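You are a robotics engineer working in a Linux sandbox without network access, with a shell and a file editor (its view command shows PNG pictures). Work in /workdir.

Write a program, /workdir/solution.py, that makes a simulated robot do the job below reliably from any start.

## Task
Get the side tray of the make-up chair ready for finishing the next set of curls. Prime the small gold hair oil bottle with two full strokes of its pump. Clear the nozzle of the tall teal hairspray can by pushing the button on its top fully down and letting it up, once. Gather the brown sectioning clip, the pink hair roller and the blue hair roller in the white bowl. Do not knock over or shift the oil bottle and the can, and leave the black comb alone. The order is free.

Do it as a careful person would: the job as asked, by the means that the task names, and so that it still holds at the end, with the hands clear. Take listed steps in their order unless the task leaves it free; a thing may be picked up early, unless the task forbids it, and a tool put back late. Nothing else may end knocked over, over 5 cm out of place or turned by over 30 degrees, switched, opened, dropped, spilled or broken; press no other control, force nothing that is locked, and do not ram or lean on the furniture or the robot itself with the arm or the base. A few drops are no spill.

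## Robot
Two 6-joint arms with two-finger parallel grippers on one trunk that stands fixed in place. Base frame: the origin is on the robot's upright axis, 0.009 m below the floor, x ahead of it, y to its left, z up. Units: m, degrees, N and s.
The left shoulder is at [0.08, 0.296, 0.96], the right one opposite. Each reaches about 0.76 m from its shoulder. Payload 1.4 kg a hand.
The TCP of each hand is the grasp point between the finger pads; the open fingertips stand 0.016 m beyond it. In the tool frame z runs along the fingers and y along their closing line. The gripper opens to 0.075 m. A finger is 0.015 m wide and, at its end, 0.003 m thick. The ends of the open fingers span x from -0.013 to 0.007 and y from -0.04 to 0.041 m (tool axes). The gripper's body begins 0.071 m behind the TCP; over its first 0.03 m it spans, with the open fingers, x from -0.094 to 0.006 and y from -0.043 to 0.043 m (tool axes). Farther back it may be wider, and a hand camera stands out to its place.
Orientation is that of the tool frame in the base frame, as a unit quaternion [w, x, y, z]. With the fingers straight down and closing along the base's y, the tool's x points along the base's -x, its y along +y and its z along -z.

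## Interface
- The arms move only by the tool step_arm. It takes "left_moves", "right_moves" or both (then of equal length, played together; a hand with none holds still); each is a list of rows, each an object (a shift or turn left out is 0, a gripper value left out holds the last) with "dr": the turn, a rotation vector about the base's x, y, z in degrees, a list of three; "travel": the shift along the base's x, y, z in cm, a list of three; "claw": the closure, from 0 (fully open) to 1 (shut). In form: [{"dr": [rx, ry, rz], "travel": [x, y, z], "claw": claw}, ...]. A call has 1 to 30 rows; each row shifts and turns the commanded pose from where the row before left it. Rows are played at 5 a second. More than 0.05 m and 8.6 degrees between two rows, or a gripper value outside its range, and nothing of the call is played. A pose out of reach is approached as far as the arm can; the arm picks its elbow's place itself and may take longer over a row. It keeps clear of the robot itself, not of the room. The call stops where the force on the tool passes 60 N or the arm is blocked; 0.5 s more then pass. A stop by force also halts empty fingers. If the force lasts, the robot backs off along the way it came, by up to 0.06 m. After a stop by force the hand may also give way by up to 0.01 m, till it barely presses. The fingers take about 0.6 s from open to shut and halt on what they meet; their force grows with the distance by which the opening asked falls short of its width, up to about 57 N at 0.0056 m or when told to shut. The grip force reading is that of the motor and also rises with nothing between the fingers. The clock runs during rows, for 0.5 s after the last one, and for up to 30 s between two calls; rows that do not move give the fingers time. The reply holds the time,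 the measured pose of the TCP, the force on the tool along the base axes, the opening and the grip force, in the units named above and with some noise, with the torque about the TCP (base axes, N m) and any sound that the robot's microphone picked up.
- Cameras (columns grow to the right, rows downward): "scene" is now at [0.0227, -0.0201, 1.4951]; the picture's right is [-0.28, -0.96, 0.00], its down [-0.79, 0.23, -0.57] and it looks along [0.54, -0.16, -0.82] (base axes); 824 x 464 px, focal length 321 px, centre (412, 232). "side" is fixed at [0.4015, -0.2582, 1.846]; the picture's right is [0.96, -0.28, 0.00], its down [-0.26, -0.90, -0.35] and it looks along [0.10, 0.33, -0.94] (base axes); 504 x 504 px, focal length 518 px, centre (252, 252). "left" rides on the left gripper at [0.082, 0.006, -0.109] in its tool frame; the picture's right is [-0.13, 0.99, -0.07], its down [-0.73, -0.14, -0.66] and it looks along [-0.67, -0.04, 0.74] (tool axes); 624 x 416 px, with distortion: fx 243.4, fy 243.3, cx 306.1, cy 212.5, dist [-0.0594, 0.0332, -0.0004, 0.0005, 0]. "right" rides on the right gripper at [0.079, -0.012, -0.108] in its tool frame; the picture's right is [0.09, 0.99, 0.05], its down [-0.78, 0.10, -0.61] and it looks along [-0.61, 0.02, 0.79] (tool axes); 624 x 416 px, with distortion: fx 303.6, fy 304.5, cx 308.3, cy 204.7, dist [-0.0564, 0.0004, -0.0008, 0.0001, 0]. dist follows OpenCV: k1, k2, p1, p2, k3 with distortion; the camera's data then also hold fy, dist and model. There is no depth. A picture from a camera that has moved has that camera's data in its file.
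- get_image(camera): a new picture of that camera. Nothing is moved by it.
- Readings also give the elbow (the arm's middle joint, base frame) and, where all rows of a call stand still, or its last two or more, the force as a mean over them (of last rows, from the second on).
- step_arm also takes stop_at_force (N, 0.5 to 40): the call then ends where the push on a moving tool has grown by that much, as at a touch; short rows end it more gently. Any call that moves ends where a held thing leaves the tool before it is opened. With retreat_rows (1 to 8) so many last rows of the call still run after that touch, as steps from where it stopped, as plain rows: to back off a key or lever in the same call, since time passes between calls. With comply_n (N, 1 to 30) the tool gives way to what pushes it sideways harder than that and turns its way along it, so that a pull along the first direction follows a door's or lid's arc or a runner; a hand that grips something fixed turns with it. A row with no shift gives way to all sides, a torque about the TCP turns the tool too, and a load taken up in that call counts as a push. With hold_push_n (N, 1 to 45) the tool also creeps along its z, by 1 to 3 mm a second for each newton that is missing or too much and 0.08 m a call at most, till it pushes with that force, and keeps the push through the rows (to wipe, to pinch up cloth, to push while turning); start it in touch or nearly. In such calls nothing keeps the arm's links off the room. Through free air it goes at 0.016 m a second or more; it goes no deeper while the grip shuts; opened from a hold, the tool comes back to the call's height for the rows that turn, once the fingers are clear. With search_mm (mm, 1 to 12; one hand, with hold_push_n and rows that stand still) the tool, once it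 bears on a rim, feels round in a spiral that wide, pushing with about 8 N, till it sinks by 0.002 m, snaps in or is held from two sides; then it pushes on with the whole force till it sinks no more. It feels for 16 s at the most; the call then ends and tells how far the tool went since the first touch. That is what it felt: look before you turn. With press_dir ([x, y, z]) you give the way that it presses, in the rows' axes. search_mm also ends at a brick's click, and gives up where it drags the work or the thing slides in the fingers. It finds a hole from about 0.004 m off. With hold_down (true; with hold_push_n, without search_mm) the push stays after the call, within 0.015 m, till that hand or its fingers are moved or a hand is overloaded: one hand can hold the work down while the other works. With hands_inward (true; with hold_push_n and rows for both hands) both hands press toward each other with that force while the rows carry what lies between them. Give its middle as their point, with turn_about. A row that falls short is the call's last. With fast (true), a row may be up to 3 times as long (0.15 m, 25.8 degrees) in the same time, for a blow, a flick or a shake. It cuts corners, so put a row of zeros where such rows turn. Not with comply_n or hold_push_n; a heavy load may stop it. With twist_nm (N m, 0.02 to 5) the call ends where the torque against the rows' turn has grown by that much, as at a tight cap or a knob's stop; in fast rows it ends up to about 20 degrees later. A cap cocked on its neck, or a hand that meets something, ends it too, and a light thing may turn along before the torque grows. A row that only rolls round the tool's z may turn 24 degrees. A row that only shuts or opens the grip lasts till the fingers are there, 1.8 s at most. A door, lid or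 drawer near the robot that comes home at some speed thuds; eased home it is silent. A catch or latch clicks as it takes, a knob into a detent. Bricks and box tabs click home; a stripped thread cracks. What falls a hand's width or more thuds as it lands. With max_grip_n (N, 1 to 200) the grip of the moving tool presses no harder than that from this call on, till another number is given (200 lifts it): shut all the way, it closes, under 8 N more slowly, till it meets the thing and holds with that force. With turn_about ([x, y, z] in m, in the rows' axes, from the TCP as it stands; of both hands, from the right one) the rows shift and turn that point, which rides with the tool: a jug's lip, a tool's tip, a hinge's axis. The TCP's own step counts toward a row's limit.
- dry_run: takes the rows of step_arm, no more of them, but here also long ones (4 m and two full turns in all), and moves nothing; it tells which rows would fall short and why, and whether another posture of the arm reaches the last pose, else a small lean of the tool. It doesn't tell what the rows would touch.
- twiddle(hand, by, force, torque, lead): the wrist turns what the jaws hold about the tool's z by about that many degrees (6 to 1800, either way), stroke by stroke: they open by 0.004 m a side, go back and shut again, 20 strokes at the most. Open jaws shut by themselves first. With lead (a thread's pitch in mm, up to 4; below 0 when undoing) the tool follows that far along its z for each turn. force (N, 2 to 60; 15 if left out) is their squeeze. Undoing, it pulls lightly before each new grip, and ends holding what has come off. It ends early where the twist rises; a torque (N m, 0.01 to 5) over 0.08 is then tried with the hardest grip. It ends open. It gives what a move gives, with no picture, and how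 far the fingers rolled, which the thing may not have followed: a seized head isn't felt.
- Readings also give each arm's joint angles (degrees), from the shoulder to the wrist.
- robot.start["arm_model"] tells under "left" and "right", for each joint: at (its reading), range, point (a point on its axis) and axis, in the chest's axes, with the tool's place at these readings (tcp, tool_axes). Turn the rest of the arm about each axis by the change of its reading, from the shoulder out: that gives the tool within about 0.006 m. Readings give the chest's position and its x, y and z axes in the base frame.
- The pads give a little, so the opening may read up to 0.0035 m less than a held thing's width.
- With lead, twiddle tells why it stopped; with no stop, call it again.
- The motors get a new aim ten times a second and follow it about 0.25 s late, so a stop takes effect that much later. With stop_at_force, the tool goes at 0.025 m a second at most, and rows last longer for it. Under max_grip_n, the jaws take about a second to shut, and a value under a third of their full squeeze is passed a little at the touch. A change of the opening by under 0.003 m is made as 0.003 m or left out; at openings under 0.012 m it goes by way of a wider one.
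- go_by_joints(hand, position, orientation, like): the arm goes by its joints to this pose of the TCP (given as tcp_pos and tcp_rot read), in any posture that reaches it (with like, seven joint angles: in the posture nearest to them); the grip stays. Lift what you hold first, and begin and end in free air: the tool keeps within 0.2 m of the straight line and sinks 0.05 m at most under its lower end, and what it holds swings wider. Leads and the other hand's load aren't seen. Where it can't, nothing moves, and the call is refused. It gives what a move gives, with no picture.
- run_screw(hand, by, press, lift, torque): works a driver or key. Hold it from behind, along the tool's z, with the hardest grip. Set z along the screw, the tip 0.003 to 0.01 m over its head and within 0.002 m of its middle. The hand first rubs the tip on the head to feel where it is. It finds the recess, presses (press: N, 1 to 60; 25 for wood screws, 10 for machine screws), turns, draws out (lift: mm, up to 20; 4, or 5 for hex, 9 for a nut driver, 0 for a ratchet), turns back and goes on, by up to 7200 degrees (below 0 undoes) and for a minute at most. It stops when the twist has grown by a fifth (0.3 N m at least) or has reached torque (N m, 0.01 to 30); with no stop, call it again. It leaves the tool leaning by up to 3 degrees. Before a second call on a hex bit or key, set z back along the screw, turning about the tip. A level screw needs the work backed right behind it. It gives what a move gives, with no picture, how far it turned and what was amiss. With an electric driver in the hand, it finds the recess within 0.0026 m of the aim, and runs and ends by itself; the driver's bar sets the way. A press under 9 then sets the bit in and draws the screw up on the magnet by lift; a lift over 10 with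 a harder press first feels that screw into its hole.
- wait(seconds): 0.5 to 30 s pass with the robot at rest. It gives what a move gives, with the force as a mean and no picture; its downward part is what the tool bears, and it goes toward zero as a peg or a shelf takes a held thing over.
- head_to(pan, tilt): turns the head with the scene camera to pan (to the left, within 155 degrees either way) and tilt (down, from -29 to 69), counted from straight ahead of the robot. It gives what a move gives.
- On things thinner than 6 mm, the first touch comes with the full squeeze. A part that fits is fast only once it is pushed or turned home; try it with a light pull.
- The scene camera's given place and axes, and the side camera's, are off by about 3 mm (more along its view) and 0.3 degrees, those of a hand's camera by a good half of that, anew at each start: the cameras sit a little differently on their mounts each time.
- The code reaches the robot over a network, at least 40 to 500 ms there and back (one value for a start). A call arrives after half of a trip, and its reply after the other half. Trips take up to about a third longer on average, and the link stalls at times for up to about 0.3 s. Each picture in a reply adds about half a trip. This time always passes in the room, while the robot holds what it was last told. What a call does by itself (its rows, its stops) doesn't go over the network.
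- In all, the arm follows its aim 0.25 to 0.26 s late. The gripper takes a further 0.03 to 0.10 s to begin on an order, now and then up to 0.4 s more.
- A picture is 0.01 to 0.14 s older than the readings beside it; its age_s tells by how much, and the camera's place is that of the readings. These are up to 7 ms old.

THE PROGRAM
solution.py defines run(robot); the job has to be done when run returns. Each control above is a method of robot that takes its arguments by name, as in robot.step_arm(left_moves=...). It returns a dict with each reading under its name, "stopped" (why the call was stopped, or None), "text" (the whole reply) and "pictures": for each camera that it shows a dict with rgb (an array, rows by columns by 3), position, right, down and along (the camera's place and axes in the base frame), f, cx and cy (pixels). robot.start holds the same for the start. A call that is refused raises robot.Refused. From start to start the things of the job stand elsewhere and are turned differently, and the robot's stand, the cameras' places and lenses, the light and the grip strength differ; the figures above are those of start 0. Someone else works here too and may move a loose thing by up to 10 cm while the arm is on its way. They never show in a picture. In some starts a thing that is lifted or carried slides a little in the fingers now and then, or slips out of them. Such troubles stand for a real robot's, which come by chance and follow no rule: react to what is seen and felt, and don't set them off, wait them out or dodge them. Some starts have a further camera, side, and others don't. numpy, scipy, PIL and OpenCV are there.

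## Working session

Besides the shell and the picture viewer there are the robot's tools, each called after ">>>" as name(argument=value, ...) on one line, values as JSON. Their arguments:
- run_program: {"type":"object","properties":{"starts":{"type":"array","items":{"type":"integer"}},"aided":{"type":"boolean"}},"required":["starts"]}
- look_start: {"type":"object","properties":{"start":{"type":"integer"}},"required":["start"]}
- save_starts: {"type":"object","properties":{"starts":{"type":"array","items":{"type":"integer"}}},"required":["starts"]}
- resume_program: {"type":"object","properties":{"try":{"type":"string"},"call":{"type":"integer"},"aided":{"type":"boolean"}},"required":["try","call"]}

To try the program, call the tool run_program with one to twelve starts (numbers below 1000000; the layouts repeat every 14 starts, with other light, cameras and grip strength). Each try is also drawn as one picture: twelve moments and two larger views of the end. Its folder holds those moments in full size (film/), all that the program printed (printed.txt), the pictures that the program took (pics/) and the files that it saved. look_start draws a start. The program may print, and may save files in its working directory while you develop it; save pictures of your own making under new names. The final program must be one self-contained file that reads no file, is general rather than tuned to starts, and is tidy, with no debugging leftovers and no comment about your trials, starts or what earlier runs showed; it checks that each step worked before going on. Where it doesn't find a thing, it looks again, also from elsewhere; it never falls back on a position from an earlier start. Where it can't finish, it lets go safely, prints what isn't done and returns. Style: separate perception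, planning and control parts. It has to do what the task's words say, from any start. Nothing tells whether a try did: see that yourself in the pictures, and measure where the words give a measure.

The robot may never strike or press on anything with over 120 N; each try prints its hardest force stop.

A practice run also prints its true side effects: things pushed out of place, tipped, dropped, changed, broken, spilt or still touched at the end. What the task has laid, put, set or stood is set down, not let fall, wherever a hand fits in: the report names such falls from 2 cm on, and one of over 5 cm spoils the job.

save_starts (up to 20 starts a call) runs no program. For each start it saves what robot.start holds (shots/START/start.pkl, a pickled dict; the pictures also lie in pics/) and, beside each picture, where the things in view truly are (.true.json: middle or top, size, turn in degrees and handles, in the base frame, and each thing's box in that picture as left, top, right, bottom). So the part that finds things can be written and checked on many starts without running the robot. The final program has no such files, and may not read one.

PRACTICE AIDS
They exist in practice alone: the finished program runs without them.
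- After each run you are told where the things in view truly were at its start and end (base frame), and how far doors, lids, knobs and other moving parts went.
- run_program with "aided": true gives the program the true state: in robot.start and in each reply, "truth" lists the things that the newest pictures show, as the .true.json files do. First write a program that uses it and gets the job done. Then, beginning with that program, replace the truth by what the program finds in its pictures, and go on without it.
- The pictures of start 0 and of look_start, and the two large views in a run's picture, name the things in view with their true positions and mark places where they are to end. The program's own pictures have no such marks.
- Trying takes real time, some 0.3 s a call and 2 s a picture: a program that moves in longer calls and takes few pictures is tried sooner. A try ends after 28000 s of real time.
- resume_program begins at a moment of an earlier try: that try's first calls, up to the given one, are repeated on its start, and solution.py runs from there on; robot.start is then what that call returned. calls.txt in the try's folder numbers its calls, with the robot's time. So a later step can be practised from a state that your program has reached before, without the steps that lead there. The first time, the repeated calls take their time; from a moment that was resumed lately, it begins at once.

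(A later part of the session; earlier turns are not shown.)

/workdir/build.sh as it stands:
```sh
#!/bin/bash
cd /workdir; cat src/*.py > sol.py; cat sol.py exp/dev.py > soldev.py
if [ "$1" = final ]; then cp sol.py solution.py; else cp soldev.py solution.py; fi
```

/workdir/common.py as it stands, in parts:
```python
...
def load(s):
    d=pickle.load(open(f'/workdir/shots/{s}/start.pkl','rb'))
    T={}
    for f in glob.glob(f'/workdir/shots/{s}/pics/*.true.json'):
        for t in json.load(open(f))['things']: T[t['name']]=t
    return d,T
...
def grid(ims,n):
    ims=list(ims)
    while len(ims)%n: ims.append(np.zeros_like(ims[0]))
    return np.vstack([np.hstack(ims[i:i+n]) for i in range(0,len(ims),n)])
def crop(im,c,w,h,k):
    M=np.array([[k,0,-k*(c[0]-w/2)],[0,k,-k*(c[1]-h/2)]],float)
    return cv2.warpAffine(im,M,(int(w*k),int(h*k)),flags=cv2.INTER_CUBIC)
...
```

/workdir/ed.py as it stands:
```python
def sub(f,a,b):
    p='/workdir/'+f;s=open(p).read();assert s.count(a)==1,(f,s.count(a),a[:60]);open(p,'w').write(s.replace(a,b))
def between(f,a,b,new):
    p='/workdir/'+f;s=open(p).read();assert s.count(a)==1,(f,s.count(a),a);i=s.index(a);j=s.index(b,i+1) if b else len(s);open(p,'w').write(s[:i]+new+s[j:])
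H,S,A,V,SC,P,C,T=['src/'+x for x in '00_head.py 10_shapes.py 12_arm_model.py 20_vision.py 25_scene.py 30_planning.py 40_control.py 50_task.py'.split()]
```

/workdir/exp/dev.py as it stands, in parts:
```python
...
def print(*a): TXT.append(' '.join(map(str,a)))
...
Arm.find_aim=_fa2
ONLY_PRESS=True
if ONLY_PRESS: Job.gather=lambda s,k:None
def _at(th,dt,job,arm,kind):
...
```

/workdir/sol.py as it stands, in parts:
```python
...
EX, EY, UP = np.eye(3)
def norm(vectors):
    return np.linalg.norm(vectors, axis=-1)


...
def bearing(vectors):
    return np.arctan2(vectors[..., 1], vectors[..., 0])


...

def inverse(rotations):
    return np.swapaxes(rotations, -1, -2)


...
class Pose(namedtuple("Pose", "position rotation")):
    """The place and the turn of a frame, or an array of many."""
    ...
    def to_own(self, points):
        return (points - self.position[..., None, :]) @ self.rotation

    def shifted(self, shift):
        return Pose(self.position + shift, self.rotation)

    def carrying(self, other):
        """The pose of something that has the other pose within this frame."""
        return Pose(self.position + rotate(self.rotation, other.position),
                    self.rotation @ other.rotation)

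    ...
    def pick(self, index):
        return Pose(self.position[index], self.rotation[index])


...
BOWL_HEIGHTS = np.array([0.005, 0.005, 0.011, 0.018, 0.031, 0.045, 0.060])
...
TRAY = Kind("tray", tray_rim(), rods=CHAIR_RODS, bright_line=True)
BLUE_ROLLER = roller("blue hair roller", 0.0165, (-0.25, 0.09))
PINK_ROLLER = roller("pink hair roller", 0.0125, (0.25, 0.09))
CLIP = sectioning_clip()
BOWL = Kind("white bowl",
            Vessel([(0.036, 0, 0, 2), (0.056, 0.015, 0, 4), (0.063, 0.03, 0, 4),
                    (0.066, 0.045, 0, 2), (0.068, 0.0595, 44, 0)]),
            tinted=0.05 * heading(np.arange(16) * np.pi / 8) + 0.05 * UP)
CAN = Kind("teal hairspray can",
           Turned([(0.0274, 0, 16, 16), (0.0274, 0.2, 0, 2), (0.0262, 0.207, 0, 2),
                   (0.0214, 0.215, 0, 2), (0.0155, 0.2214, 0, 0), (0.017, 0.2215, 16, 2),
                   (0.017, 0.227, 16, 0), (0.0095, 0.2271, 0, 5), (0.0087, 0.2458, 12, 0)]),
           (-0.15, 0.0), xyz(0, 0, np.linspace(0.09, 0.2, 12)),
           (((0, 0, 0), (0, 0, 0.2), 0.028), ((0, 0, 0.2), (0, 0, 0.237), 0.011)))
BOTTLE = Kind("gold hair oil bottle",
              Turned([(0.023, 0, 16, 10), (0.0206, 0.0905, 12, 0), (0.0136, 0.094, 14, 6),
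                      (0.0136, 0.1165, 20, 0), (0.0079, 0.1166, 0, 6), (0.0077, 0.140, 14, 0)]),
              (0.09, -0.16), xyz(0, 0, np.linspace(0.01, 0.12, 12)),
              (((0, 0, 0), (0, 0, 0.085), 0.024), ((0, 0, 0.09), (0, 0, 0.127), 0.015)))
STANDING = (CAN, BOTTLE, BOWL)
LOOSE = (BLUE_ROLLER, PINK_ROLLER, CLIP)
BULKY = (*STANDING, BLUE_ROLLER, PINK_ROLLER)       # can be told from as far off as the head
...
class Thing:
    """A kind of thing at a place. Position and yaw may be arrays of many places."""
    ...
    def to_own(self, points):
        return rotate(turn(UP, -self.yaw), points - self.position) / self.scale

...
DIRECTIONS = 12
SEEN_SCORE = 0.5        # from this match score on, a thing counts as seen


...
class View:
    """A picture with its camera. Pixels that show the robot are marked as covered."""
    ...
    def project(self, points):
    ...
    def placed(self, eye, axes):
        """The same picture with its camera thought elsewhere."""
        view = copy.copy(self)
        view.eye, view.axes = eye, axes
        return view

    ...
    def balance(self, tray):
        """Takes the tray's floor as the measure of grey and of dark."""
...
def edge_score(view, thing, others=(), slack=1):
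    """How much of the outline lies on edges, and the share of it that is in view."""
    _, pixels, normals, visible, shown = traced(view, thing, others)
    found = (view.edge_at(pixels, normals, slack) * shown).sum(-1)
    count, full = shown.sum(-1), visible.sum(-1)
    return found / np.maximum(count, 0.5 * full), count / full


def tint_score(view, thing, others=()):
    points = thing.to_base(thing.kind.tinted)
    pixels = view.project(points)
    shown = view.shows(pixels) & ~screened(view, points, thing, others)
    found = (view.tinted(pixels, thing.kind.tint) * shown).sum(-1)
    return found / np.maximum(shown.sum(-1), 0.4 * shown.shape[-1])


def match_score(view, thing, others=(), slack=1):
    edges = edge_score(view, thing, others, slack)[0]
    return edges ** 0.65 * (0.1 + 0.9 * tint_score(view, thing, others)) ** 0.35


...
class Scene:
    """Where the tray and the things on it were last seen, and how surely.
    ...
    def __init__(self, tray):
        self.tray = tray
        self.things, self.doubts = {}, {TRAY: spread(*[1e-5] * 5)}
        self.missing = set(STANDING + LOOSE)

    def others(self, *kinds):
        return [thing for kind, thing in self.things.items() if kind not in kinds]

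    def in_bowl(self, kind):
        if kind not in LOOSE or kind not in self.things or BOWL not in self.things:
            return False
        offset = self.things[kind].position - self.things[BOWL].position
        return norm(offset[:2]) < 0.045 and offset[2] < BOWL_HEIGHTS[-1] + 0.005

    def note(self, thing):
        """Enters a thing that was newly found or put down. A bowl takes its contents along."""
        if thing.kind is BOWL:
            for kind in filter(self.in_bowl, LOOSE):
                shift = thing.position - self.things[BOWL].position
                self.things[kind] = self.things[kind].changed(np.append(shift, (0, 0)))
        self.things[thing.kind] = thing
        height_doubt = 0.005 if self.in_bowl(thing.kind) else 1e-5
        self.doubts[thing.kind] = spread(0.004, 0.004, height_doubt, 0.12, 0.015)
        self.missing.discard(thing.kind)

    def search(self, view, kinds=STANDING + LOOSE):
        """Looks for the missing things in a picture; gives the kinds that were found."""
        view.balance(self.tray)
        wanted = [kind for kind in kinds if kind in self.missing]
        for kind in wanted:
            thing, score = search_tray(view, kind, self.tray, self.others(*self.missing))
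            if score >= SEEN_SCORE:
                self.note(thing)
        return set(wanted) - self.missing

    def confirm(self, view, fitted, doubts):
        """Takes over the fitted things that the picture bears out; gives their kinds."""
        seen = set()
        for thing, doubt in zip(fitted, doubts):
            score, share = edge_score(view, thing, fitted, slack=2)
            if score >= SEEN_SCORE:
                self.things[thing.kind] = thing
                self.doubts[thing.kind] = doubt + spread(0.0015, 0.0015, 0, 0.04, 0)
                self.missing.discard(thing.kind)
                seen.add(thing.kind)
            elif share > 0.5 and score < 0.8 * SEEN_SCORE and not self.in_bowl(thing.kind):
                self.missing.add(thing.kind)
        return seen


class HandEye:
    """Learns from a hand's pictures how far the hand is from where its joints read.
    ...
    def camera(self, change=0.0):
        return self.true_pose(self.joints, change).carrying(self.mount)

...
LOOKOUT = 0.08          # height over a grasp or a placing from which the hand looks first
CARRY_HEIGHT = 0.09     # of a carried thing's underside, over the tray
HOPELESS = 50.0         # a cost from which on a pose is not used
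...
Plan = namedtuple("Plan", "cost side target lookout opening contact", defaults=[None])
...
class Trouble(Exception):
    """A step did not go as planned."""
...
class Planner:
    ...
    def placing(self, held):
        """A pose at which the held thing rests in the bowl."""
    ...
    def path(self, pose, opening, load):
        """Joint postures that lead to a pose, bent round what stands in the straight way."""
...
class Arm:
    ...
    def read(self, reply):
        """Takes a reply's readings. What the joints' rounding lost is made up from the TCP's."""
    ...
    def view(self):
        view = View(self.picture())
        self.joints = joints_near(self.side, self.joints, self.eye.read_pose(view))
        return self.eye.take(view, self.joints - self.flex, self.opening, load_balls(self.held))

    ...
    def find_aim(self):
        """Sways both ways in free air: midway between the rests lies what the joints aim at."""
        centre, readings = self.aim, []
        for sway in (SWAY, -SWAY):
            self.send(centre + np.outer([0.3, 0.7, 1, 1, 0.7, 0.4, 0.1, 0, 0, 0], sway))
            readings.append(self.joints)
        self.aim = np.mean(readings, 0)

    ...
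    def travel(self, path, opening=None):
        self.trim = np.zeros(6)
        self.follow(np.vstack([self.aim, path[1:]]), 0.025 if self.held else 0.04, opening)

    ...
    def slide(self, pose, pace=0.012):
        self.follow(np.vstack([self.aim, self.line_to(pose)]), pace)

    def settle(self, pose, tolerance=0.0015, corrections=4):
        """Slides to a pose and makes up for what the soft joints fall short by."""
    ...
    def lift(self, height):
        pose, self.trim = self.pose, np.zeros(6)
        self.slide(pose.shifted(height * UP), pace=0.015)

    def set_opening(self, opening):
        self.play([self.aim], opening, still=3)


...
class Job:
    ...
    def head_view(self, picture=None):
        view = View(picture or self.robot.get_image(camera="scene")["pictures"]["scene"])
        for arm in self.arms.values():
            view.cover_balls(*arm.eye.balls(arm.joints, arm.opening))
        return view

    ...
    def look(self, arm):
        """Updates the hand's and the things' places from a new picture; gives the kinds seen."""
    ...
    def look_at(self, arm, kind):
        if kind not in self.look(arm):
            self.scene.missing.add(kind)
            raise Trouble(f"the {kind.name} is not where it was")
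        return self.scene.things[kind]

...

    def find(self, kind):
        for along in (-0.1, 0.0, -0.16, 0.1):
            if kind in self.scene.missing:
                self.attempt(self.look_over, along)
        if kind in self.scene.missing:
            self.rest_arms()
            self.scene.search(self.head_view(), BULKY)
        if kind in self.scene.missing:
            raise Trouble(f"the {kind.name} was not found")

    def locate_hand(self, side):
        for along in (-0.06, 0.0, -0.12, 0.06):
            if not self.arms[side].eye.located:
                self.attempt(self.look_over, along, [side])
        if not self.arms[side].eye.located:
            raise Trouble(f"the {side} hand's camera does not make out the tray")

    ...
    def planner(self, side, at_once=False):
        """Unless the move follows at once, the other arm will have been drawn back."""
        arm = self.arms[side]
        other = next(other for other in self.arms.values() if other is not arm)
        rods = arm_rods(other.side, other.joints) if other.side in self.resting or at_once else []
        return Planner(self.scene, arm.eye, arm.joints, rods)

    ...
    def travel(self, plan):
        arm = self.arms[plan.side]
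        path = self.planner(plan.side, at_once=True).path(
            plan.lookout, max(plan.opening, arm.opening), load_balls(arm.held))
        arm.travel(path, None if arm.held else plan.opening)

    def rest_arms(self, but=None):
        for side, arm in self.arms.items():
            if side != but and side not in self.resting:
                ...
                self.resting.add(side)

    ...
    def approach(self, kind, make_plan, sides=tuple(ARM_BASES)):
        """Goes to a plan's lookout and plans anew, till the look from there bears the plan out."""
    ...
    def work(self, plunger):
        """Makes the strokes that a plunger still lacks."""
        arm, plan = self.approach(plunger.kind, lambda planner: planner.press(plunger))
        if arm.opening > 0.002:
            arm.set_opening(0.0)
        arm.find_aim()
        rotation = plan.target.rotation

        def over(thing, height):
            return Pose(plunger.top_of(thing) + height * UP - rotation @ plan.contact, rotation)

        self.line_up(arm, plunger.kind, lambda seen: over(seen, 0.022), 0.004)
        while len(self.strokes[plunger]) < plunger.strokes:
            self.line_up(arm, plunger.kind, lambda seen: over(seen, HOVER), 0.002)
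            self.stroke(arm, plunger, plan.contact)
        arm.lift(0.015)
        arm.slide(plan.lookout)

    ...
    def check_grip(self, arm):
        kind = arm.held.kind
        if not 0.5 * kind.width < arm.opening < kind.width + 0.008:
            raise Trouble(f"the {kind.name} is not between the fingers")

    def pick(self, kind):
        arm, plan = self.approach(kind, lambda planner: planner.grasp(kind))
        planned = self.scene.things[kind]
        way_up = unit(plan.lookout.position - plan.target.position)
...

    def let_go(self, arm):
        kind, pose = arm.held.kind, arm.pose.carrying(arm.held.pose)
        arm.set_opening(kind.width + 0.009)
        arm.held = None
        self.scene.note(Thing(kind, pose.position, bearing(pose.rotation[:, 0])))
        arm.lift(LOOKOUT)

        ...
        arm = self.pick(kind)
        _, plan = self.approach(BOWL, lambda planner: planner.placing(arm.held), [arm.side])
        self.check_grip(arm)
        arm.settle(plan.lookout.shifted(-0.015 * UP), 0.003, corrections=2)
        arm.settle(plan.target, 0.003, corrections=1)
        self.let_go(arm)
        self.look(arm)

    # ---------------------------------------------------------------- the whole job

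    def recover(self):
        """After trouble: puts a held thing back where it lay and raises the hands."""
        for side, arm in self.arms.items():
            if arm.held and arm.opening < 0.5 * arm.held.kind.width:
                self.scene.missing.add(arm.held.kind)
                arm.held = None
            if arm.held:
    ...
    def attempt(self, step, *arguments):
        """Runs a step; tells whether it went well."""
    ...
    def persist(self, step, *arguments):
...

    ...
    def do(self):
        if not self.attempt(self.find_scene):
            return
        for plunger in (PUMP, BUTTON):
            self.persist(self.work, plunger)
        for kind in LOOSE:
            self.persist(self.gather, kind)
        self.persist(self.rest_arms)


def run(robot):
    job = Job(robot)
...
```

View /workdir/v/a.png

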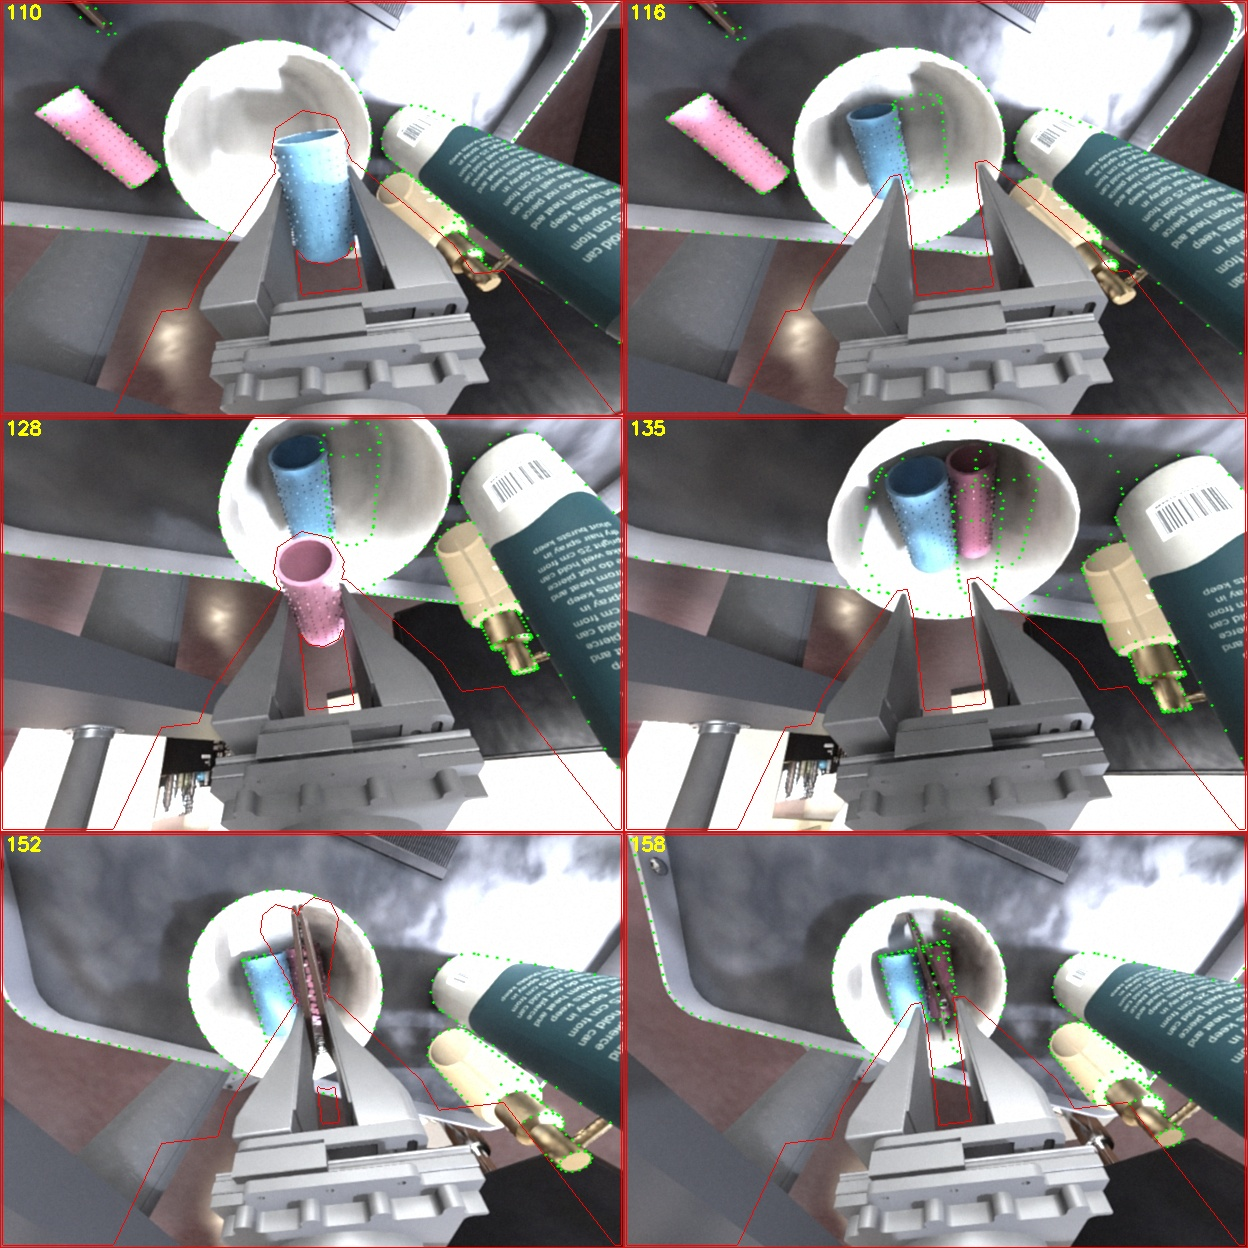

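```bash
cd /workdir && python3 - <<'E'
from ed import *
sub(T,"        arm.find_aim()\n        rotation","        rotation")
E
./build.sh
cat > off.py <<'E'
import sys,pickle,glob,time
from sol import *
from common import cliptrue
np.set_printoptions(suppress=True,linewidth=220)
K={'can':CAN,'bot':BOTTLE,'bowl':BOWL,'blue':BLUE_ROLLER,'pink':PINK_ROLLER,'clip':CLIP,'tray':TRAY};SH={v:k for k,v in K.items()}
TN={CAN:'teal hairspray button',BOTTLE:'hair oil bottle',BOWL:'tint bowl',BLUE_ROLLER:'medium hair roller',PINK_ROLLER:'small hair roller',CLIP:'sectioning clip'}
def undump(d):
    e=HandEye.__new__(HandEye)
    for k,v in d['eye'].items(): setattr(e,k,Pose(*v) if 'mount' in k else v)
    th={K[k]:Thing(K[k],*v[:3]) for k,v in d['things'].items()}
    s=Scene(th.pop(TRAY));s.things=th;s.doubts={K[k]:v[3] for k,v in d['things'].items()};s.missing={K[k] for k in d['missing']}
    return e,s
def looks(run):
    d=glob.glob(f'/workdir/runs/{run}')[0]
    L=pickle.load(open(d+'/log.pkl','rb'));S={s[0]:s for s in pickle.load(open(d+'/states.pkl','rb'))};T={}
    for i,(n,k,o) in enumerate(L):
        T.update({t['name']:t for t in o.get('truth',[])})
        if i in S:
            e,s=undump(S[i][3]);v=View(o['pictures'][e.side]);v.covered=np.unpackbits(S[i][1])[:v.covered.size].reshape(v.covered.shape)
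            v=v.placed(*e.camera());v.balance(s.tray)
            yield i,v,e,s,dict(T),S[i][2]
def runs(*pats): return [os.path.basename(d) for p in pats for d in sorted(glob.glob(f'/workdir/runs/{p}')) if os.path.exists(d+'/states.pkl')]
import os
E
cat > t30.py <<'E'
from off import *
R={k:[] for k in TN}
for r in runs(*sys.argv[1:]):
    for i,v,e,s,T,_ in looks(r):
        ts=list(s.things.values())
        for t in ts:
            es,sh=edge_score(v,t,ts,2)
            if sh>.45 and TN[t.kind] in T:
                off=norm((t.position-T[TN[t.kind]]['centre'])[:2])
                R[t.kind].append((off<.015,s.in_bowl(t.kind),es,tint_score(v,t,ts),match_score(v,t,ts,2),r,i))
for k,rows in R.items():
  for ok in (True,False):
    for inb in (False,True):
        a=[x for x in rows if x[0]==ok and x[1]==inb]
        if a:
            A=np.array([x[2:5] for x in a]);w=a[A[:,2].argmin() if ok else A[:,2].argmax()]
            print(SH[k],'true' if ok else 'FALSE','inbowl'*int(inb),len(a),*[np.percentile(A[:,j],[0,5,50,100]).round(2) for j in range(3)],w[5:])
E
OMP_NUM_THREADS=1 python3 t30.py '02[1-6]*'
```

```text
can true  273 [0.67 0.75 0.84 0.92] [0.   0.59 0.99 1.  ] [0.37 0.74 0.88 0.95] ('025_start2', 137)
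bot true  273 [0.61 0.67 0.8  0.87] [0.   0.87 1.   1.  ] [0.33 0.76 0.86 0.91] ('021_start2', 91)
bowl true  51 [0.27 0.71 0.91 0.99] [0.4  0.55 0.9  1.  ] [0.41 0.72 0.85 0.99] ('025_start12', 101)
bowl FALSE  1 [0.31 0.31 0.31 0.31] [0.76 0.76 0.76 0.76] [0.43 0.43 0.43 0.43] ('025_start12', 135)
blue true  22 [0.74 0.76 0.91 0.97] [0.4  0.5  0.78 1.  ] [0.72 0.76 0.83 0.98] ('025_start12', 101)
blue true inbowl 16 [0.58 0.6  0.74 0.91] [0.78 0.8  1.   1.  ] [0.65 0.7  0.82 0.94] ('025_start2', 285)
blue FALSE inbowl 8 [0.02 0.06 0.2  0.83] [0.   0.   0.   0.17] [0.05 0.08 0.16 0.4 ] ('025_start12', 150)
pink true  28 [0.83 0.84 0.9  0.95] [0.5  0.52 0.93 1.  ] [0.75 0.77 0.89 0.97] ('026_start16', 56)
pink true inbowl 10 [0.27 0.39 0.6  0.72] [0.6  0.64 0.99 1.  ] [0.36 0.49 0.7  0.8 ] ('025_start12', 135)
pink FALSE inbowl 2 [0.79 0.79 0.84 0.89] [0. 0. 0. 0.] [0.38 0.38 0.4  0.41] ('025_start12', 158)
clip true  18 [0.62 0.7  0.87 0.94] [0.   0.03 0.52 1.  ] [0.4  0.41 0.7  0.96] ('025_start1', 126)
clip true inbowl 3 [0.41 0.43 0.53 0.68] [0.43 0.46 0.73 0.83] [0.44 0.46 0.6  0.74] ('025_start2', 317)
clip FALSE  11 [0.61 0.64 0.71 0.77] [0.   0.01 0.54 0.96] [0.35 0.35 0.66 0.84] ('025_start0', 95)
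clip FALSE inbowl 1 [0.52 0.52 0.52 0.52] [0.67 0.67 0.67 0.67] [0.57 0.57 0.57 0.57] ('025_start0', 155)
```

```bash
cd /workdir && cat > t31.py <<'E'
from off import *
from common import grid,crop
ims=[]
for r in runs(*sys.argv[1:]):
    for i,v,e,s,T,_ in looks(r):
        ts=list(s.things.values())
        if CLIP not in s.things: continue
        t=s.things[CLIP];es,sh=edge_score(v,t,ts,2)
        if sh<.45: continue
        c=v.project(t.position[None])[0];w=.15*v.focal[0]/((t.position-v.eye)@v.axes[:,2])
        im=cv2.resize(crop(v.rgb[:,:,::-1].astype(np.uint8),c,w,w,200/w),(200,200))
        cv2.putText(im,f'{r[:3]}_{r[9:]} {i} {es:.2f} {tint_score(v,t,ts):.2f}',(2,12),0,.42,(0,255,255),1);ims.append(im)
cv2.imwrite('v/a.png',grid(ims[:42],7))
E
OMP_NUM_THREADS=1 python3 t31.py '02[1-6]*'
```

```text
(no output)
```

View /workdir/v/a.png

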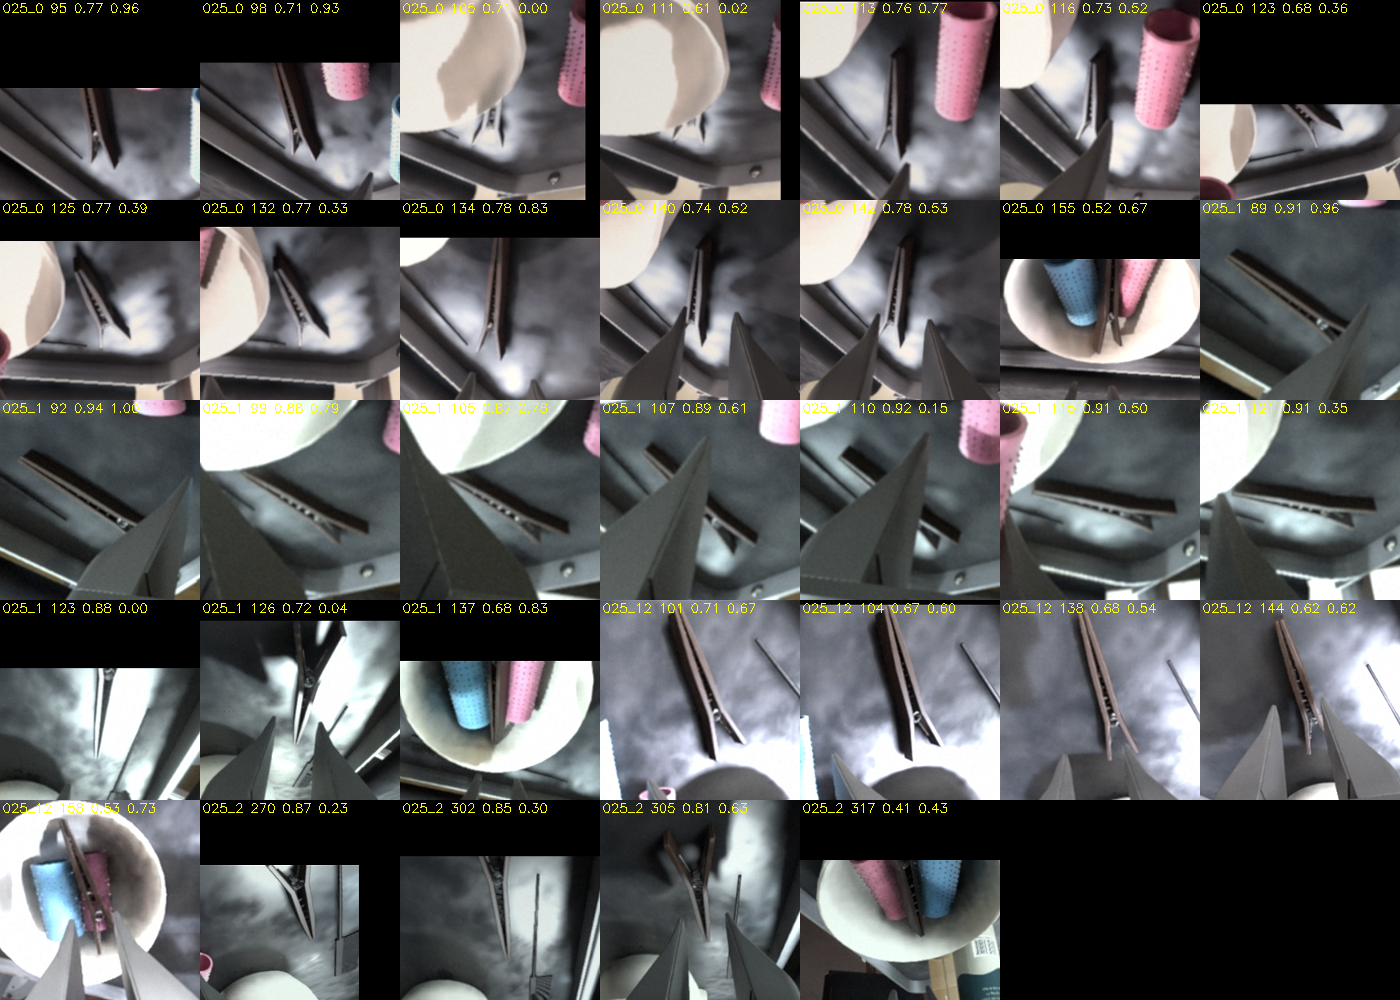

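```bash
cd /workdir && python3 - <<'E'
from ed import *
sub(V,"SEEN_SCORE = 0.5        # from this match score on, a thing counts as seen\n",
"""SEEN_SCORE = 0.5        # from this score on, a thing counts as seen where it was expected
SURE_SCORE = 0.62       # and from this one on, as found at a new place
HUNCH_SCORE = 0.42      # a weaker match is worth a closer look if no better one turns up
""")
sub(SC,"        self.missing = set(STANDING + LOOSE)\n","        self.missing = set(STANDING + LOOSE)\n        self.hunches = {}       # for a missing kind, the best of its weak matches: score and thing\n")
sub(SC,"""0.12, 0.015)
        self.missing.discard(thing.kind)
""","""0.12, 0.015)
        self.missing.discard(thing.kind)

    def lose(self, kind):
        if kind not in self.missing:
            self.missing.add(kind)
            self.hunches.pop(kind, None)
""")
sub(SC,"""            if score >= SEEN_SCORE:
                self.note(thing)
        return""","""            if score >= (SEEN_SCORE if self.in_bowl(kind) and self.bowl_holds(thing) else SURE_SCORE):
                self.note(thing)
            elif score > self.hunches.get(kind, [HUNCH_SCORE])[0]:
                self.hunches[kind] = score, thing
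        return""")
between(SC,"    def in_bowl(","    def note(",'''    def bowl_holds(self, thing):
        if thing.kind not in LOOSE or BOWL not in self.things:
            return False
        offset = thing.position - self.things[BOWL].position
        return norm(offset[:2]) < 0.045 and offset[2] < BOWL_HEIGHTS[-1] + 0.005

    def in_bowl(self, kind):
        return kind in self.things and self.bowl_holds(self.things[kind])

''')
sub(SC,"""slack=2)
            if score >= SEEN_SCORE:
                self.things""","""slack=2)
            if self.in_bowl(thing.kind):
                score = match_score(view, thing, fitted, slack=2)
            if score >= SEEN_SCORE:
                self.things""")
sub(SC,"""            elif share > 0.5 and score < 0.8 * SEEN_SCORE and not self.in_bowl(thing.kind):
                self.missing.add(thing.kind)""","""            elif share > 0.5 and score < 0.9 * SEEN_SCORE:
                self.lose(thing.kind)""")
sub(SC,'''gives their kinds."""
        seen = set()''','''gives their kinds."""
        view.balance(self.tray)
        seen = set()''')
s=open(T).read().replace("self.scene.missing.add(","self.scene.lose(");open(T,'w').write(s)
between(T,"    def find(self","    def locate_hand",'''    def find(self, kind):
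        """Looks for a missing thing from several places, beginning where it was last."""
        scene, last = self.scene, self.scene.things.get(kind)
        first = np.clip(scene.tray.to_own(last.position)[0], -0.14, 0.08) if last else -0.1
        for along in (first, -0.03, -0.16, 0.1):
            if kind in scene.missing:
                self.attempt(self.look_over, along)
        if kind in scene.missing and kind in BULKY:
            self.rest_arms()
            scene.search(self.head_view(), BULKY)
        if kind in scene.missing:
            if kind not in scene.hunches:
                raise Trouble(f"the {kind.name} was not found")
            scene.note(scene.hunches.pop(kind)[1])

''')
between(T,"    def let_go(","    # ---------------------------------------------------------------- the whole job",'''    def set_down(self, arm, target):
        """Lowers the held thing in steps, till it is at the target or bears on something."""
        kind = arm.held.kind
        for height in (0.024, 0.012, 0.0):
            if arm.pose.position[2] > target.position[2] + height:
                arm.slide(target.shifted(height * UP))
            if arm.pose.position[2] > target.position[2] + height + 0.011:
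                break
        else:
            arm.settle(target, 0.003, corrections=1)
        self.check_grip(arm)
        pose = arm.pose.carrying(arm.held.pose)
        arm.set_opening(kind.width + 0.009)
        arm.held = None
        self.scene.note(Thing(kind, pose.position, bearing(pose.rotation[:, 0])))
        self.scene.lose(kind)
        arm.lift(LOOKOUT)

    def gather(self, kind):
        self.find(BOWL)
        self.find(kind)
        if self.scene.in_bowl(kind):
            return
        arm = self.pick(kind)
        _, plan = self.approach(BOWL, lambda planner: planner.placing(arm.held), [arm.side])
        self.check_grip(arm)
        arm.settle(plan.lookout.shifted(-0.012 * UP), 0.003, corrections=2)
        self.set_down(arm, plan.target)
        self.look(arm)
        self.find(kind)
        if not self.scene.in_bowl(kind):
            raise Trouble(f"the {kind.name} did not stay in the bowl")

''')
sub(T,"""                kind = arm.held.kind
                if norm(arm.pose.position - self.origin.position) > 0.02:
                    self.travel(Plan(0, side, self.origin, self.origin.shifted(CARRY_HEIGHT * UP), 0))
                    arm.settle(self.origin, 0.003, corrections=2)
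                self.let_go(arm)
                self.scene.lose(kind)
""","""                if norm((arm.pose.position - self.origin.position)[:2]) > 0.02:
                    above = self.origin.shifted(CARRY_HEIGHT * UP)
                    self.travel(Plan(0, side, self.origin, above, arm.opening))
                self.set_down(arm, self.origin)
""")
sub(T,"""            arm.settle(target, 0.003, corrections=1)
        self.check_grip(arm)
        pose =""","""            arm.settle(target, 0.003, corrections=1)
        if arm.opening < 0.5 * kind.width:
            raise Trouble(f"the {kind.name} has slipped out")
        pose =""")
sub(T,"""        for kind in LOOSE:
            self.persist(self.gather, kind)
        self.persist(self.rest_arms)""","""        for kind in LOOSE:
            self.persist(self.gather, kind)
        self.attempt(self.look_over, -0.03)
        for kind in LOOSE:
            self.persist(self.gather, kind)
        self.persist(self.rest_arms)""")
sub(P,"CARRY_HEIGHT = 0.09 ","CARRY_HEIGHT = 0.085")
sub('exp/dev.py',"ONLY_PRESS=True\nif ONLY_PRESS: Job.gather=lambda s,k:None","ONLY='gather'\nif ONLY=='press': Job.gather=lambda s,k:None\nif ONLY=='gather': Job.work=lambda s,p:s.strokes[p].extend([True]*p.strokes)")
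E
./build.sh
```

```text
(no output)
```

>>> run_program(starts=[17,18,19,20,22,23,25,27], aided=true)

```text
start 17: the program ran to its end; ended at 221 s after 96 calls; force stops 0; side effects: none; picture: runs/027_start17/film.png
truly, at the start (base frame, m): oil pump middle [0.562, -0.165, 0.889], slid to -0.0 (shut 0.0, open 0.007); teal hairspray button middle [0.621, -0.138, 0.996], slid to -0.0 (shut 0.0, open 0.003); sectioning clip middle [0.638, 0.147, 0.766], turned 69.0 degrees; tint bowl middle [0.578, -0.007, 0.789], turned 51.0 degrees; small hair roller middle [0.539, 0.1, 0.773], turned 51.0 degrees; medium hair roller middle [0.542, 0.18, 0.776], turned 51.0 degrees; hair oil bottle middle [0.56, -0.164, 0.818], turned 81.0 degrees; firm hold hairspray can middle [0.621, -0.138, 0.872], turned 23.0 degrees; brown clip jaw middle [0.649, 0.144, 0.766], turned to -0.0 degrees (shut 0.0, open 32.0); tail comb middle [0.695, 0.031, 0.761], turned 91.0 degrees
truly, at the end (base frame, m): oil pump middle [0.562, -0.165, 0.889], slid to -0.0 (shut 0.0, open 0.007); teal hairspray button middle [0.621, -0.138, 0.996], slid to -0.0 (shut 0.0, open 0.003); sectioning clip middle [0.578, -0.005, 0.783], turned -170.0 degrees; tint bowl middle [0.576, -0.008, 0.789], turned 50.0 degrees; small hair roller middle [0.574, 0.014, 0.777], turned 7.0 degrees; medium hair roller middle [0.58, -0.03, 0.781], turned 10.0 degrees
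truly, parts that move: oil pump slides from 0 (shut) to 7 (open) mm: -0 at the start, -0 to -0 on the way, -0 at the end; teal hairspray button slides from 0 (shut) to 3 (open) mm: -0 at the start, -0 to -0 on the way, -0 at the end; brown clip jaw turns from 0 (shut) to 32 (open) degrees: -0 at the start, -0 to -0 on the way, -0 at the end
gather: the pink hair roller is not where it was
The tray is ready.

start 18: the program ran to its end; ended at 153 s after 65 calls; force stops 0; side effects: none; picture: runs/027_start18/film.png
truly, at the start (base frame, m): oil pump middle [0.538, -0.392, 0.901], slid to -0.0 (shut 0.0, open 0.007); teal hairspray button middle [0.569, -0.336, 1.007], slid to -0.0 (shut 0.0, open 0.003); sectioning clip middle [0.407, -0.113, 0.777], turned 139.0 degrees; tint bowl middle [0.458, -0.256, 0.801], turned 87.0 degrees; small hair roller middle [0.363, -0.192, 0.784], turned 87.0 degrees; medium hair roller middle [0.319, -0.125, 0.788], turned 87.0 degrees; hair oil bottle middle [0.536, -0.393, 0.83], turned 117.0 degrees; brown clip jaw middle [0.413, -0.103, 0.777], turned to -0.0 degrees (shut 0.0, open 32.0)
truly, at the end (base frame, m): oil pump middle [0.538, -0.392, 0.901], slid to -0.0 (shut 0.0, open 0.007); teal hairspray button middle [0.569, -0.336, 1.007], slid to -0.0 (shut 0.0, open 0.003); sectioning clip middle [0.451, -0.254, 0.795], turned 59.0 degrees; tint bowl middle [0.455, -0.252, 0.801], turned 89.0 degrees; small hair roller middle [0.474, -0.266, 0.788], turned 53.0 degrees; medium hair roller middle [0.435, -0.243, 0.793], turned 65.0 degrees; brown clip jaw middle [0.46, -0.257, 0.801], turned to -0.0 degrees (shut 0.0, open 32.0); hair oil bottle middle [0.536, -0.393, 0.83], turned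 117.0 degrees; firm hold hairspray can middle [0.569, -0.336, 0.884], turned 59.0 degrees
truly, parts that move: oil pump slides from 0 (shut) to 7 (open) mm: -0 at the start, -0 to -0 on the way, -0 at the end; teal hairspray button slides from 0 (shut) to 3 (open) mm: -0 at the start, -0 to -0 on the way, -0 at the end; brown clip jaw turns from 0 (shut) to 32 (open) degrees: -0 at the start, -0 to -0 on the way, -0 at the end
The tray is ready.

start 19: the program ran to its end; ended at 158 s after 67 calls; force stops 0; side effects: none; picture: runs/027_start19/film.png
truly, at the start (base frame, m): oil pump middle [0.539, -0.058, 0.895], slid to -0.0 (shut 0.0, open 0.007); teal hairspray button middle [0.561, 0.002, 1.002], slid to -0.0 (shut 0.0, open 0.003); sectioning clip middle [0.372, 0.185, 0.771], turned -30.0 degrees; tint bowl middle [0.439, 0.065, 0.795], turned 95.0 degrees; small hair roller middle [0.337, 0.114, 0.778], turned 95.0 degrees; medium hair roller middle [0.283, 0.174, 0.782], turned 95.0 degrees; brown clip jaw middle [0.368, 0.175, 0.771], turned to -0.0 degrees (shut 0.0, open 32.0); tail comb middle [0.496, 0.175, 0.767], turned 135.0 degrees; hair oil bottle middle [0.537, -0.06, 0.824], turned 125.0 degrees; firm hold hairspray can middle [0.561, 0.002, 0.878], turned 67.0 degrees
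truly, at the end (base frame, m): oil pump middle [0.539, -0.058, 0.895], slid to -0.0 (shut 0.0, open 0.007); teal hairspray button middle [0.561, 0.002, 1.002], slid to -0.0 (shut 0.0, open 0.003); sectioning clip middle [0.436, 0.07, 0.789], turned -116.0 degrees; tint bowl middle [0.434, 0.068, 0.795], turned 95.0 degrees; small hair roller middle [0.415, 0.08, 0.782], turned 58.0 degrees; medium hair roller middle [0.454, 0.061, 0.786], turned 71.0 degrees; brown clip jaw middle [0.428, 0.072, 0.796], turned to -0.0 degrees (shut 0.0, open 32.0); tail comb middle [0.496, 0.175, 0.767], turned 135.0 degrees; firm hold hairspray can middle [0.561, 0.002, 0.878], turned 67.0 degrees
truly, parts that move: oil pump slides from 0 (shut) to 7 (open) mm: -0 at the start, -0 to -0 on the way, -0 at the end; teal hairspray button slides from 0 (shut) to 3 (open) mm: -0 at the start, -0 to -0 on the way, -0 at the end; brown clip jaw turns from 0 (shut) to 32 (open) degrees: -0 at the start, -0 to -0 on the way, -0 at the end
The tray is ready.

start 20: the program ran to its end; ended at 154 s after 68 calls; force stops 0; side effects: none; picture: runs/027_start20/film.png
truly, at the start (base frame, m): oil pump middle [0.542, -0.338, 0.901], slid to -0.0 (shut 0.0, open 0.007); teal hairspray button middle [0.571, -0.281, 1.008], slid to -0.0 (shut 0.0, open 0.003); sectioning clip middle [0.419, -0.057, 0.778], turned -102.0 degrees; tint bowl middle [0.458, -0.204, 0.801], turned 88.0 degrees; small hair roller middle [0.362, -0.143, 0.785], turned 88.0 degrees; medium hair roller middle [0.315, -0.077, 0.788], turned 88.0 degrees; brown clip jaw middle [0.407, -0.056, 0.778], turned to -0.0 degrees (shut 0.0, open 32.0); hair oil bottle middle [0.54, -0.339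, 0.83], turned 118.0 degrees
truly, at the end (base frame, m): oil pump middle [0.542, -0.338, 0.901], slid to -0.0 (shut 0.0, open 0.007); teal hairspray button middle [0.571, -0.281, 1.008], slid to -0.0 (shut 0.0, open 0.003); sectioning clip middle [0.467, -0.202, 0.807], turned -101.0 degrees; tint bowl middle [0.456, -0.202, 0.801], turned 92.0 degrees; small hair roller middle [0.478, -0.207, 0.789], turned 78.0 degrees; medium hair roller middle [0.435, -0.197, 0.792], turned 78.0 degrees; brown clip jaw middle [0.459, -0.202, 0.8], turned to -0.0 degrees (shut 0.0, open 32.0); hair oil bottle middle [0.54, -0.339, 0.83], turned 118.0 degrees; firm hold hairspray can middle [0.571, -0.281, 0.885], turned 60.0 degrees
truly, parts that move: oil pump slides from 0 (shut) to 7 (open) mm: -0 at the start, -0 to -0 on the way, -0 at the end; teal hairspray button slides from 0 (shut) to 3 (open) mm: -0 at the start, -0 to -0 on the way, -0 at the end; brown clip jaw turns from 0 (shut) to 32 (open) degrees: -0 at the start, -0 to -0 on the way, -0 at the end
The tray is ready.

start 22: the program ran to its end; ended at 164 s after 65 calls; force stops 0; side effects: none; picture: runs/027_start22/film.png
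truly, at the start (base frame, m): oil pump middle [0.577, -0.354, 0.904], slid to -0.0 (shut 0.0, open 0.007); teal hairspray button middle [0.611, -0.299, 1.01], slid to -0.0 (shut 0.0, open 0.003); sectioning clip middle [0.478, -0.097, 0.78], turned -26.0 degrees; tint bowl middle [0.504, -0.213, 0.804], turned 84.0 degrees; small hair roller middle [0.413, -0.145, 0.787], turned 84.0 degrees; medium hair roller middle [0.372, -0.076, 0.791], turned 84.0 degrees; brown clip jaw middle [0.474, -0.107, 0.78], turned to -0.0 degrees (shut 0.0, open 32.0); hair oil bottle middle [0.575, -0.355, 0.832], turned 114.0 degrees
truly, at the end (base frame, m): oil pump middle [0.577, -0.354, 0.904], slid to -0.0 (shut 0.0, open 0.007); teal hairspray button middle [0.611, -0.299, 1.01], slid to -0.0 (shut 0.0, open 0.003); sectioning clip middle [0.508, -0.216, 0.797], turned 83.0 degrees; tint bowl middle [0.504, -0.212, 0.804], turned 88.0 degrees; small hair roller middle [0.524, -0.22, 0.791], turned 71.0 degrees; medium hair roller middle [0.482, -0.21, 0.795], turned 84.0 degrees; brown clip jaw middle [0.504, -0.214, 0.807], turned to -0.0 degrees (shut 0.0, open 32.0); hair oil bottle middle [0.575, -0.355, 0.832], turned 114.0 degrees
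truly, parts that move: oil pump slides from 0 (shut) to 7 (open) mm: -0 at the start, -0 to -0 on the way, -0 at the end; teal hairspray button slides from 0 (shut) to 3 (open) mm: -0 at the start, -0 to -0 on the way, -0 at the end; brown clip jaw turns from 0 (shut) to 32 (open) degrees: -0 at the start, -0 to -0 on the way, -0 at the end
The tray is ready.

start 23: the program ran to its end; ended at 165 s after 71 calls; force stops 0; side effects: none; picture: runs/027_start23/film.png
truly, at the start (base frame, m): oil pump middle [0.476, -0.178, 0.901], slid to -0.0 (shut 0.0, open 0.007); teal hairspray button middle [0.536, -0.154, 1.007], slid to -0.0 (shut 0.0, open 0.003); sectioning clip middle [0.583, 0.122, 0.777], turned -126.0 degrees; tint bowl middle [0.502, -0.021, 0.801], turned 47.0 degrees; small hair roller middle [0.47, 0.088, 0.784], turned 47.0 degrees; medium hair roller middle [0.478, 0.168, 0.788], turned 47.0 degrees; hair oil bottle middle [0.474, -0.177, 0.829], turned 77.0 degrees; firm hold hairspray can middle [0.536, -0.154, 0.884], turned 19.0 degrees; brown clip jaw middle [0.573, 0.128, 0.777], turned to -0.0 degrees (shut 0.0, open 32.0); tail comb middle [0.621, 0.009, 0.772], turned 87.0 degrees
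truly, at the end (base frame, m): oil pump middle [0.476, -0.178, 0.901], slid to -0.0 (shut 0.0, open 0.007); teal hairspray button middle [0.536, -0.154, 1.007], slid to -0.0 (shut 0.0, open 0.003); sectioning clip middle [0.502, -0.024, 0.796], turned 174.0 degrees; tint bowl middle [0.499, -0.022, 0.801], turned 48.0 degrees; small hair roller middle [0.502, 0.0, 0.788], turned -9.0 degrees; medium hair roller middle [0.5, -0.044, 0.792], turned 2.0 degrees; hair oil bottle middle [0.474, -0.177, 0.829], turned 77.0 degrees; firm hold hairspray can middle [0.536, -0.154, 0.884], turned 19.0 degrees
truly, parts that move: oil pump slides from 0 (shut) to 7 (open) mm: -0 at the start, -0 to -0 on the way, -0 at the end; teal hairspray button slides from 0 (shut) to 3 (open) mm: -0 at the start, -0 to -0 on the way, -0 at the end; brown clip jaw turns from 0 (shut) to 32 (open) degrees: -0 at the start, -0 to -0 on the way, -0 at the end
The tray is ready.

start 25: the program ran to its end; ended at 158 s after 66 calls; force stops 0; side effects: none; picture: runs/027_start25/film.png
truly, at the start (base frame, m): oil pump middle [0.632, -0.168, 0.898], slid to -0.0 (shut 0.0, open 0.007); teal hairspray button middle [0.658, -0.109, 1.005], slid to -0.0 (shut 0.0, open 0.003); sectioning clip middle [0.479, 0.106, 0.775], turned -95.0 degrees; tint bowl middle [0.54, -0.039, 0.798], turned 92.0 degrees; small hair roller middle [0.44, 0.016, 0.782], turned 92.0 degrees; medium hair roller middle [0.389, 0.079, 0.785], turned 92.0 degrees; brown clip jaw middle [0.467, 0.106, 0.775], turned to -0.0 degrees (shut 0.0, open 32.0); hair oil bottle middle [0.63, -0.169, 0.827], turned 122.0 degrees; firm hold hairspray can middle [0.658, -0.109, 0.882], turned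 64.0 degrees; tail comb middle [0.603, 0.067, 0.77], turned 132.0 degrees
truly, at the end (base frame, m): oil pump middle [0.632, -0.168, 0.898], slid to -0.0 (shut 0.0, open 0.007); teal hairspray button middle [0.658, -0.109, 1.005], slid to -0.0 (shut 0.0, open 0.003); sectioning clip middle [0.541, -0.036, 0.803], turned -122.0 degrees; tint bowl middle [0.54, -0.039, 0.798], turned 92.0 degrees; small hair roller middle [0.524, -0.023, 0.786], turned 47.0 degrees; medium hair roller middle [0.557, -0.049, 0.789], turned 61.0 degrees
truly, parts that move: oil pump slides from 0 (shut) to 7 (open) mm: -0 at the start, -0 to -0 on the way, -0 at the end; teal hairspray button slides from 0 (shut) to 3 (open) mm: -0 at the start, -0 to -0 on the way, -0 at the end; brown clip jaw turns from 0 (shut) to 32 (open) degrees: -0 at the start, -0 to -0 on the way, -0 at the end
The tray is ready.

start 27: the program ran to its end; ended at 176 s after 69 calls; force stops 0; side effects: none; picture: runs/027_start27/film.png
truly, at the start (base frame, m): oil pump middle [0.48, -0.19, 0.905], slid to -0.0 (shut 0.0, open 0.007); teal hairspray button middle [0.514, -0.136, 1.012], slid to -0.0 (shut 0.0, open 0.003); sectioning clip middle [0.393, 0.086, 0.782], turned -72.0 degrees; tint bowl middle [0.408, -0.049, 0.806], turned 84.0 degrees; small hair roller middle [0.317, 0.02, 0.789], turned 84.0 degrees; medium hair roller middle [0.276, 0.089, 0.793], turned 84.0 degrees; hair oil bottle middle [0.478, -0.191, 0.834], turned 114.0 degrees; firm hold hairspray can middle [0.514, -0.136, 0.889], turned 56.0 degrees; brown clip jaw middle [0.383, 0.081, 0.782], turned to -0.0 degrees (shut 0.0, open 32.0); tail comb middle [0.486, 0.047, 0.777], turned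 124.0 degrees
truly, at the end (base frame, m): oil pump middle [0.48, -0.19, 0.905], slid to -0.0 (shut 0.0, open 0.007); teal hairspray button middle [0.514, -0.136, 1.012], slid to -0.0 (shut 0.0, open 0.003); sectioning clip middle [0.416, -0.052, 0.807], turned -130.0 degrees; tint bowl middle [0.408, -0.049, 0.806], turned 84.0 degrees; small hair roller middle [0.428, -0.06, 0.793], turned 63.0 degrees; medium hair roller middle [0.393, -0.032, 0.797], turned 41.0 degrees; hair oil bottle middle [0.478, -0.191, 0.834], turned 114.0 degrees; firm hold hairspray can middle [0.514, -0.136, 0.889], turned 56.0 degrees
truly, parts that move: oil pump slides from 0 (shut) to 7 (open) mm: -0 at the start, -0 to -0 on the way, -0 at the end; teal hairspray button slides from 0 (shut) to 3 (open) mm: -0 at the start, -0 to -0 on the way, -0 at the end; brown clip jaw turns from 0 (shut) to 32 (open) degrees: -0 at the start, -0 to -0 on the way, -0 at the end
The tray is ready.
```

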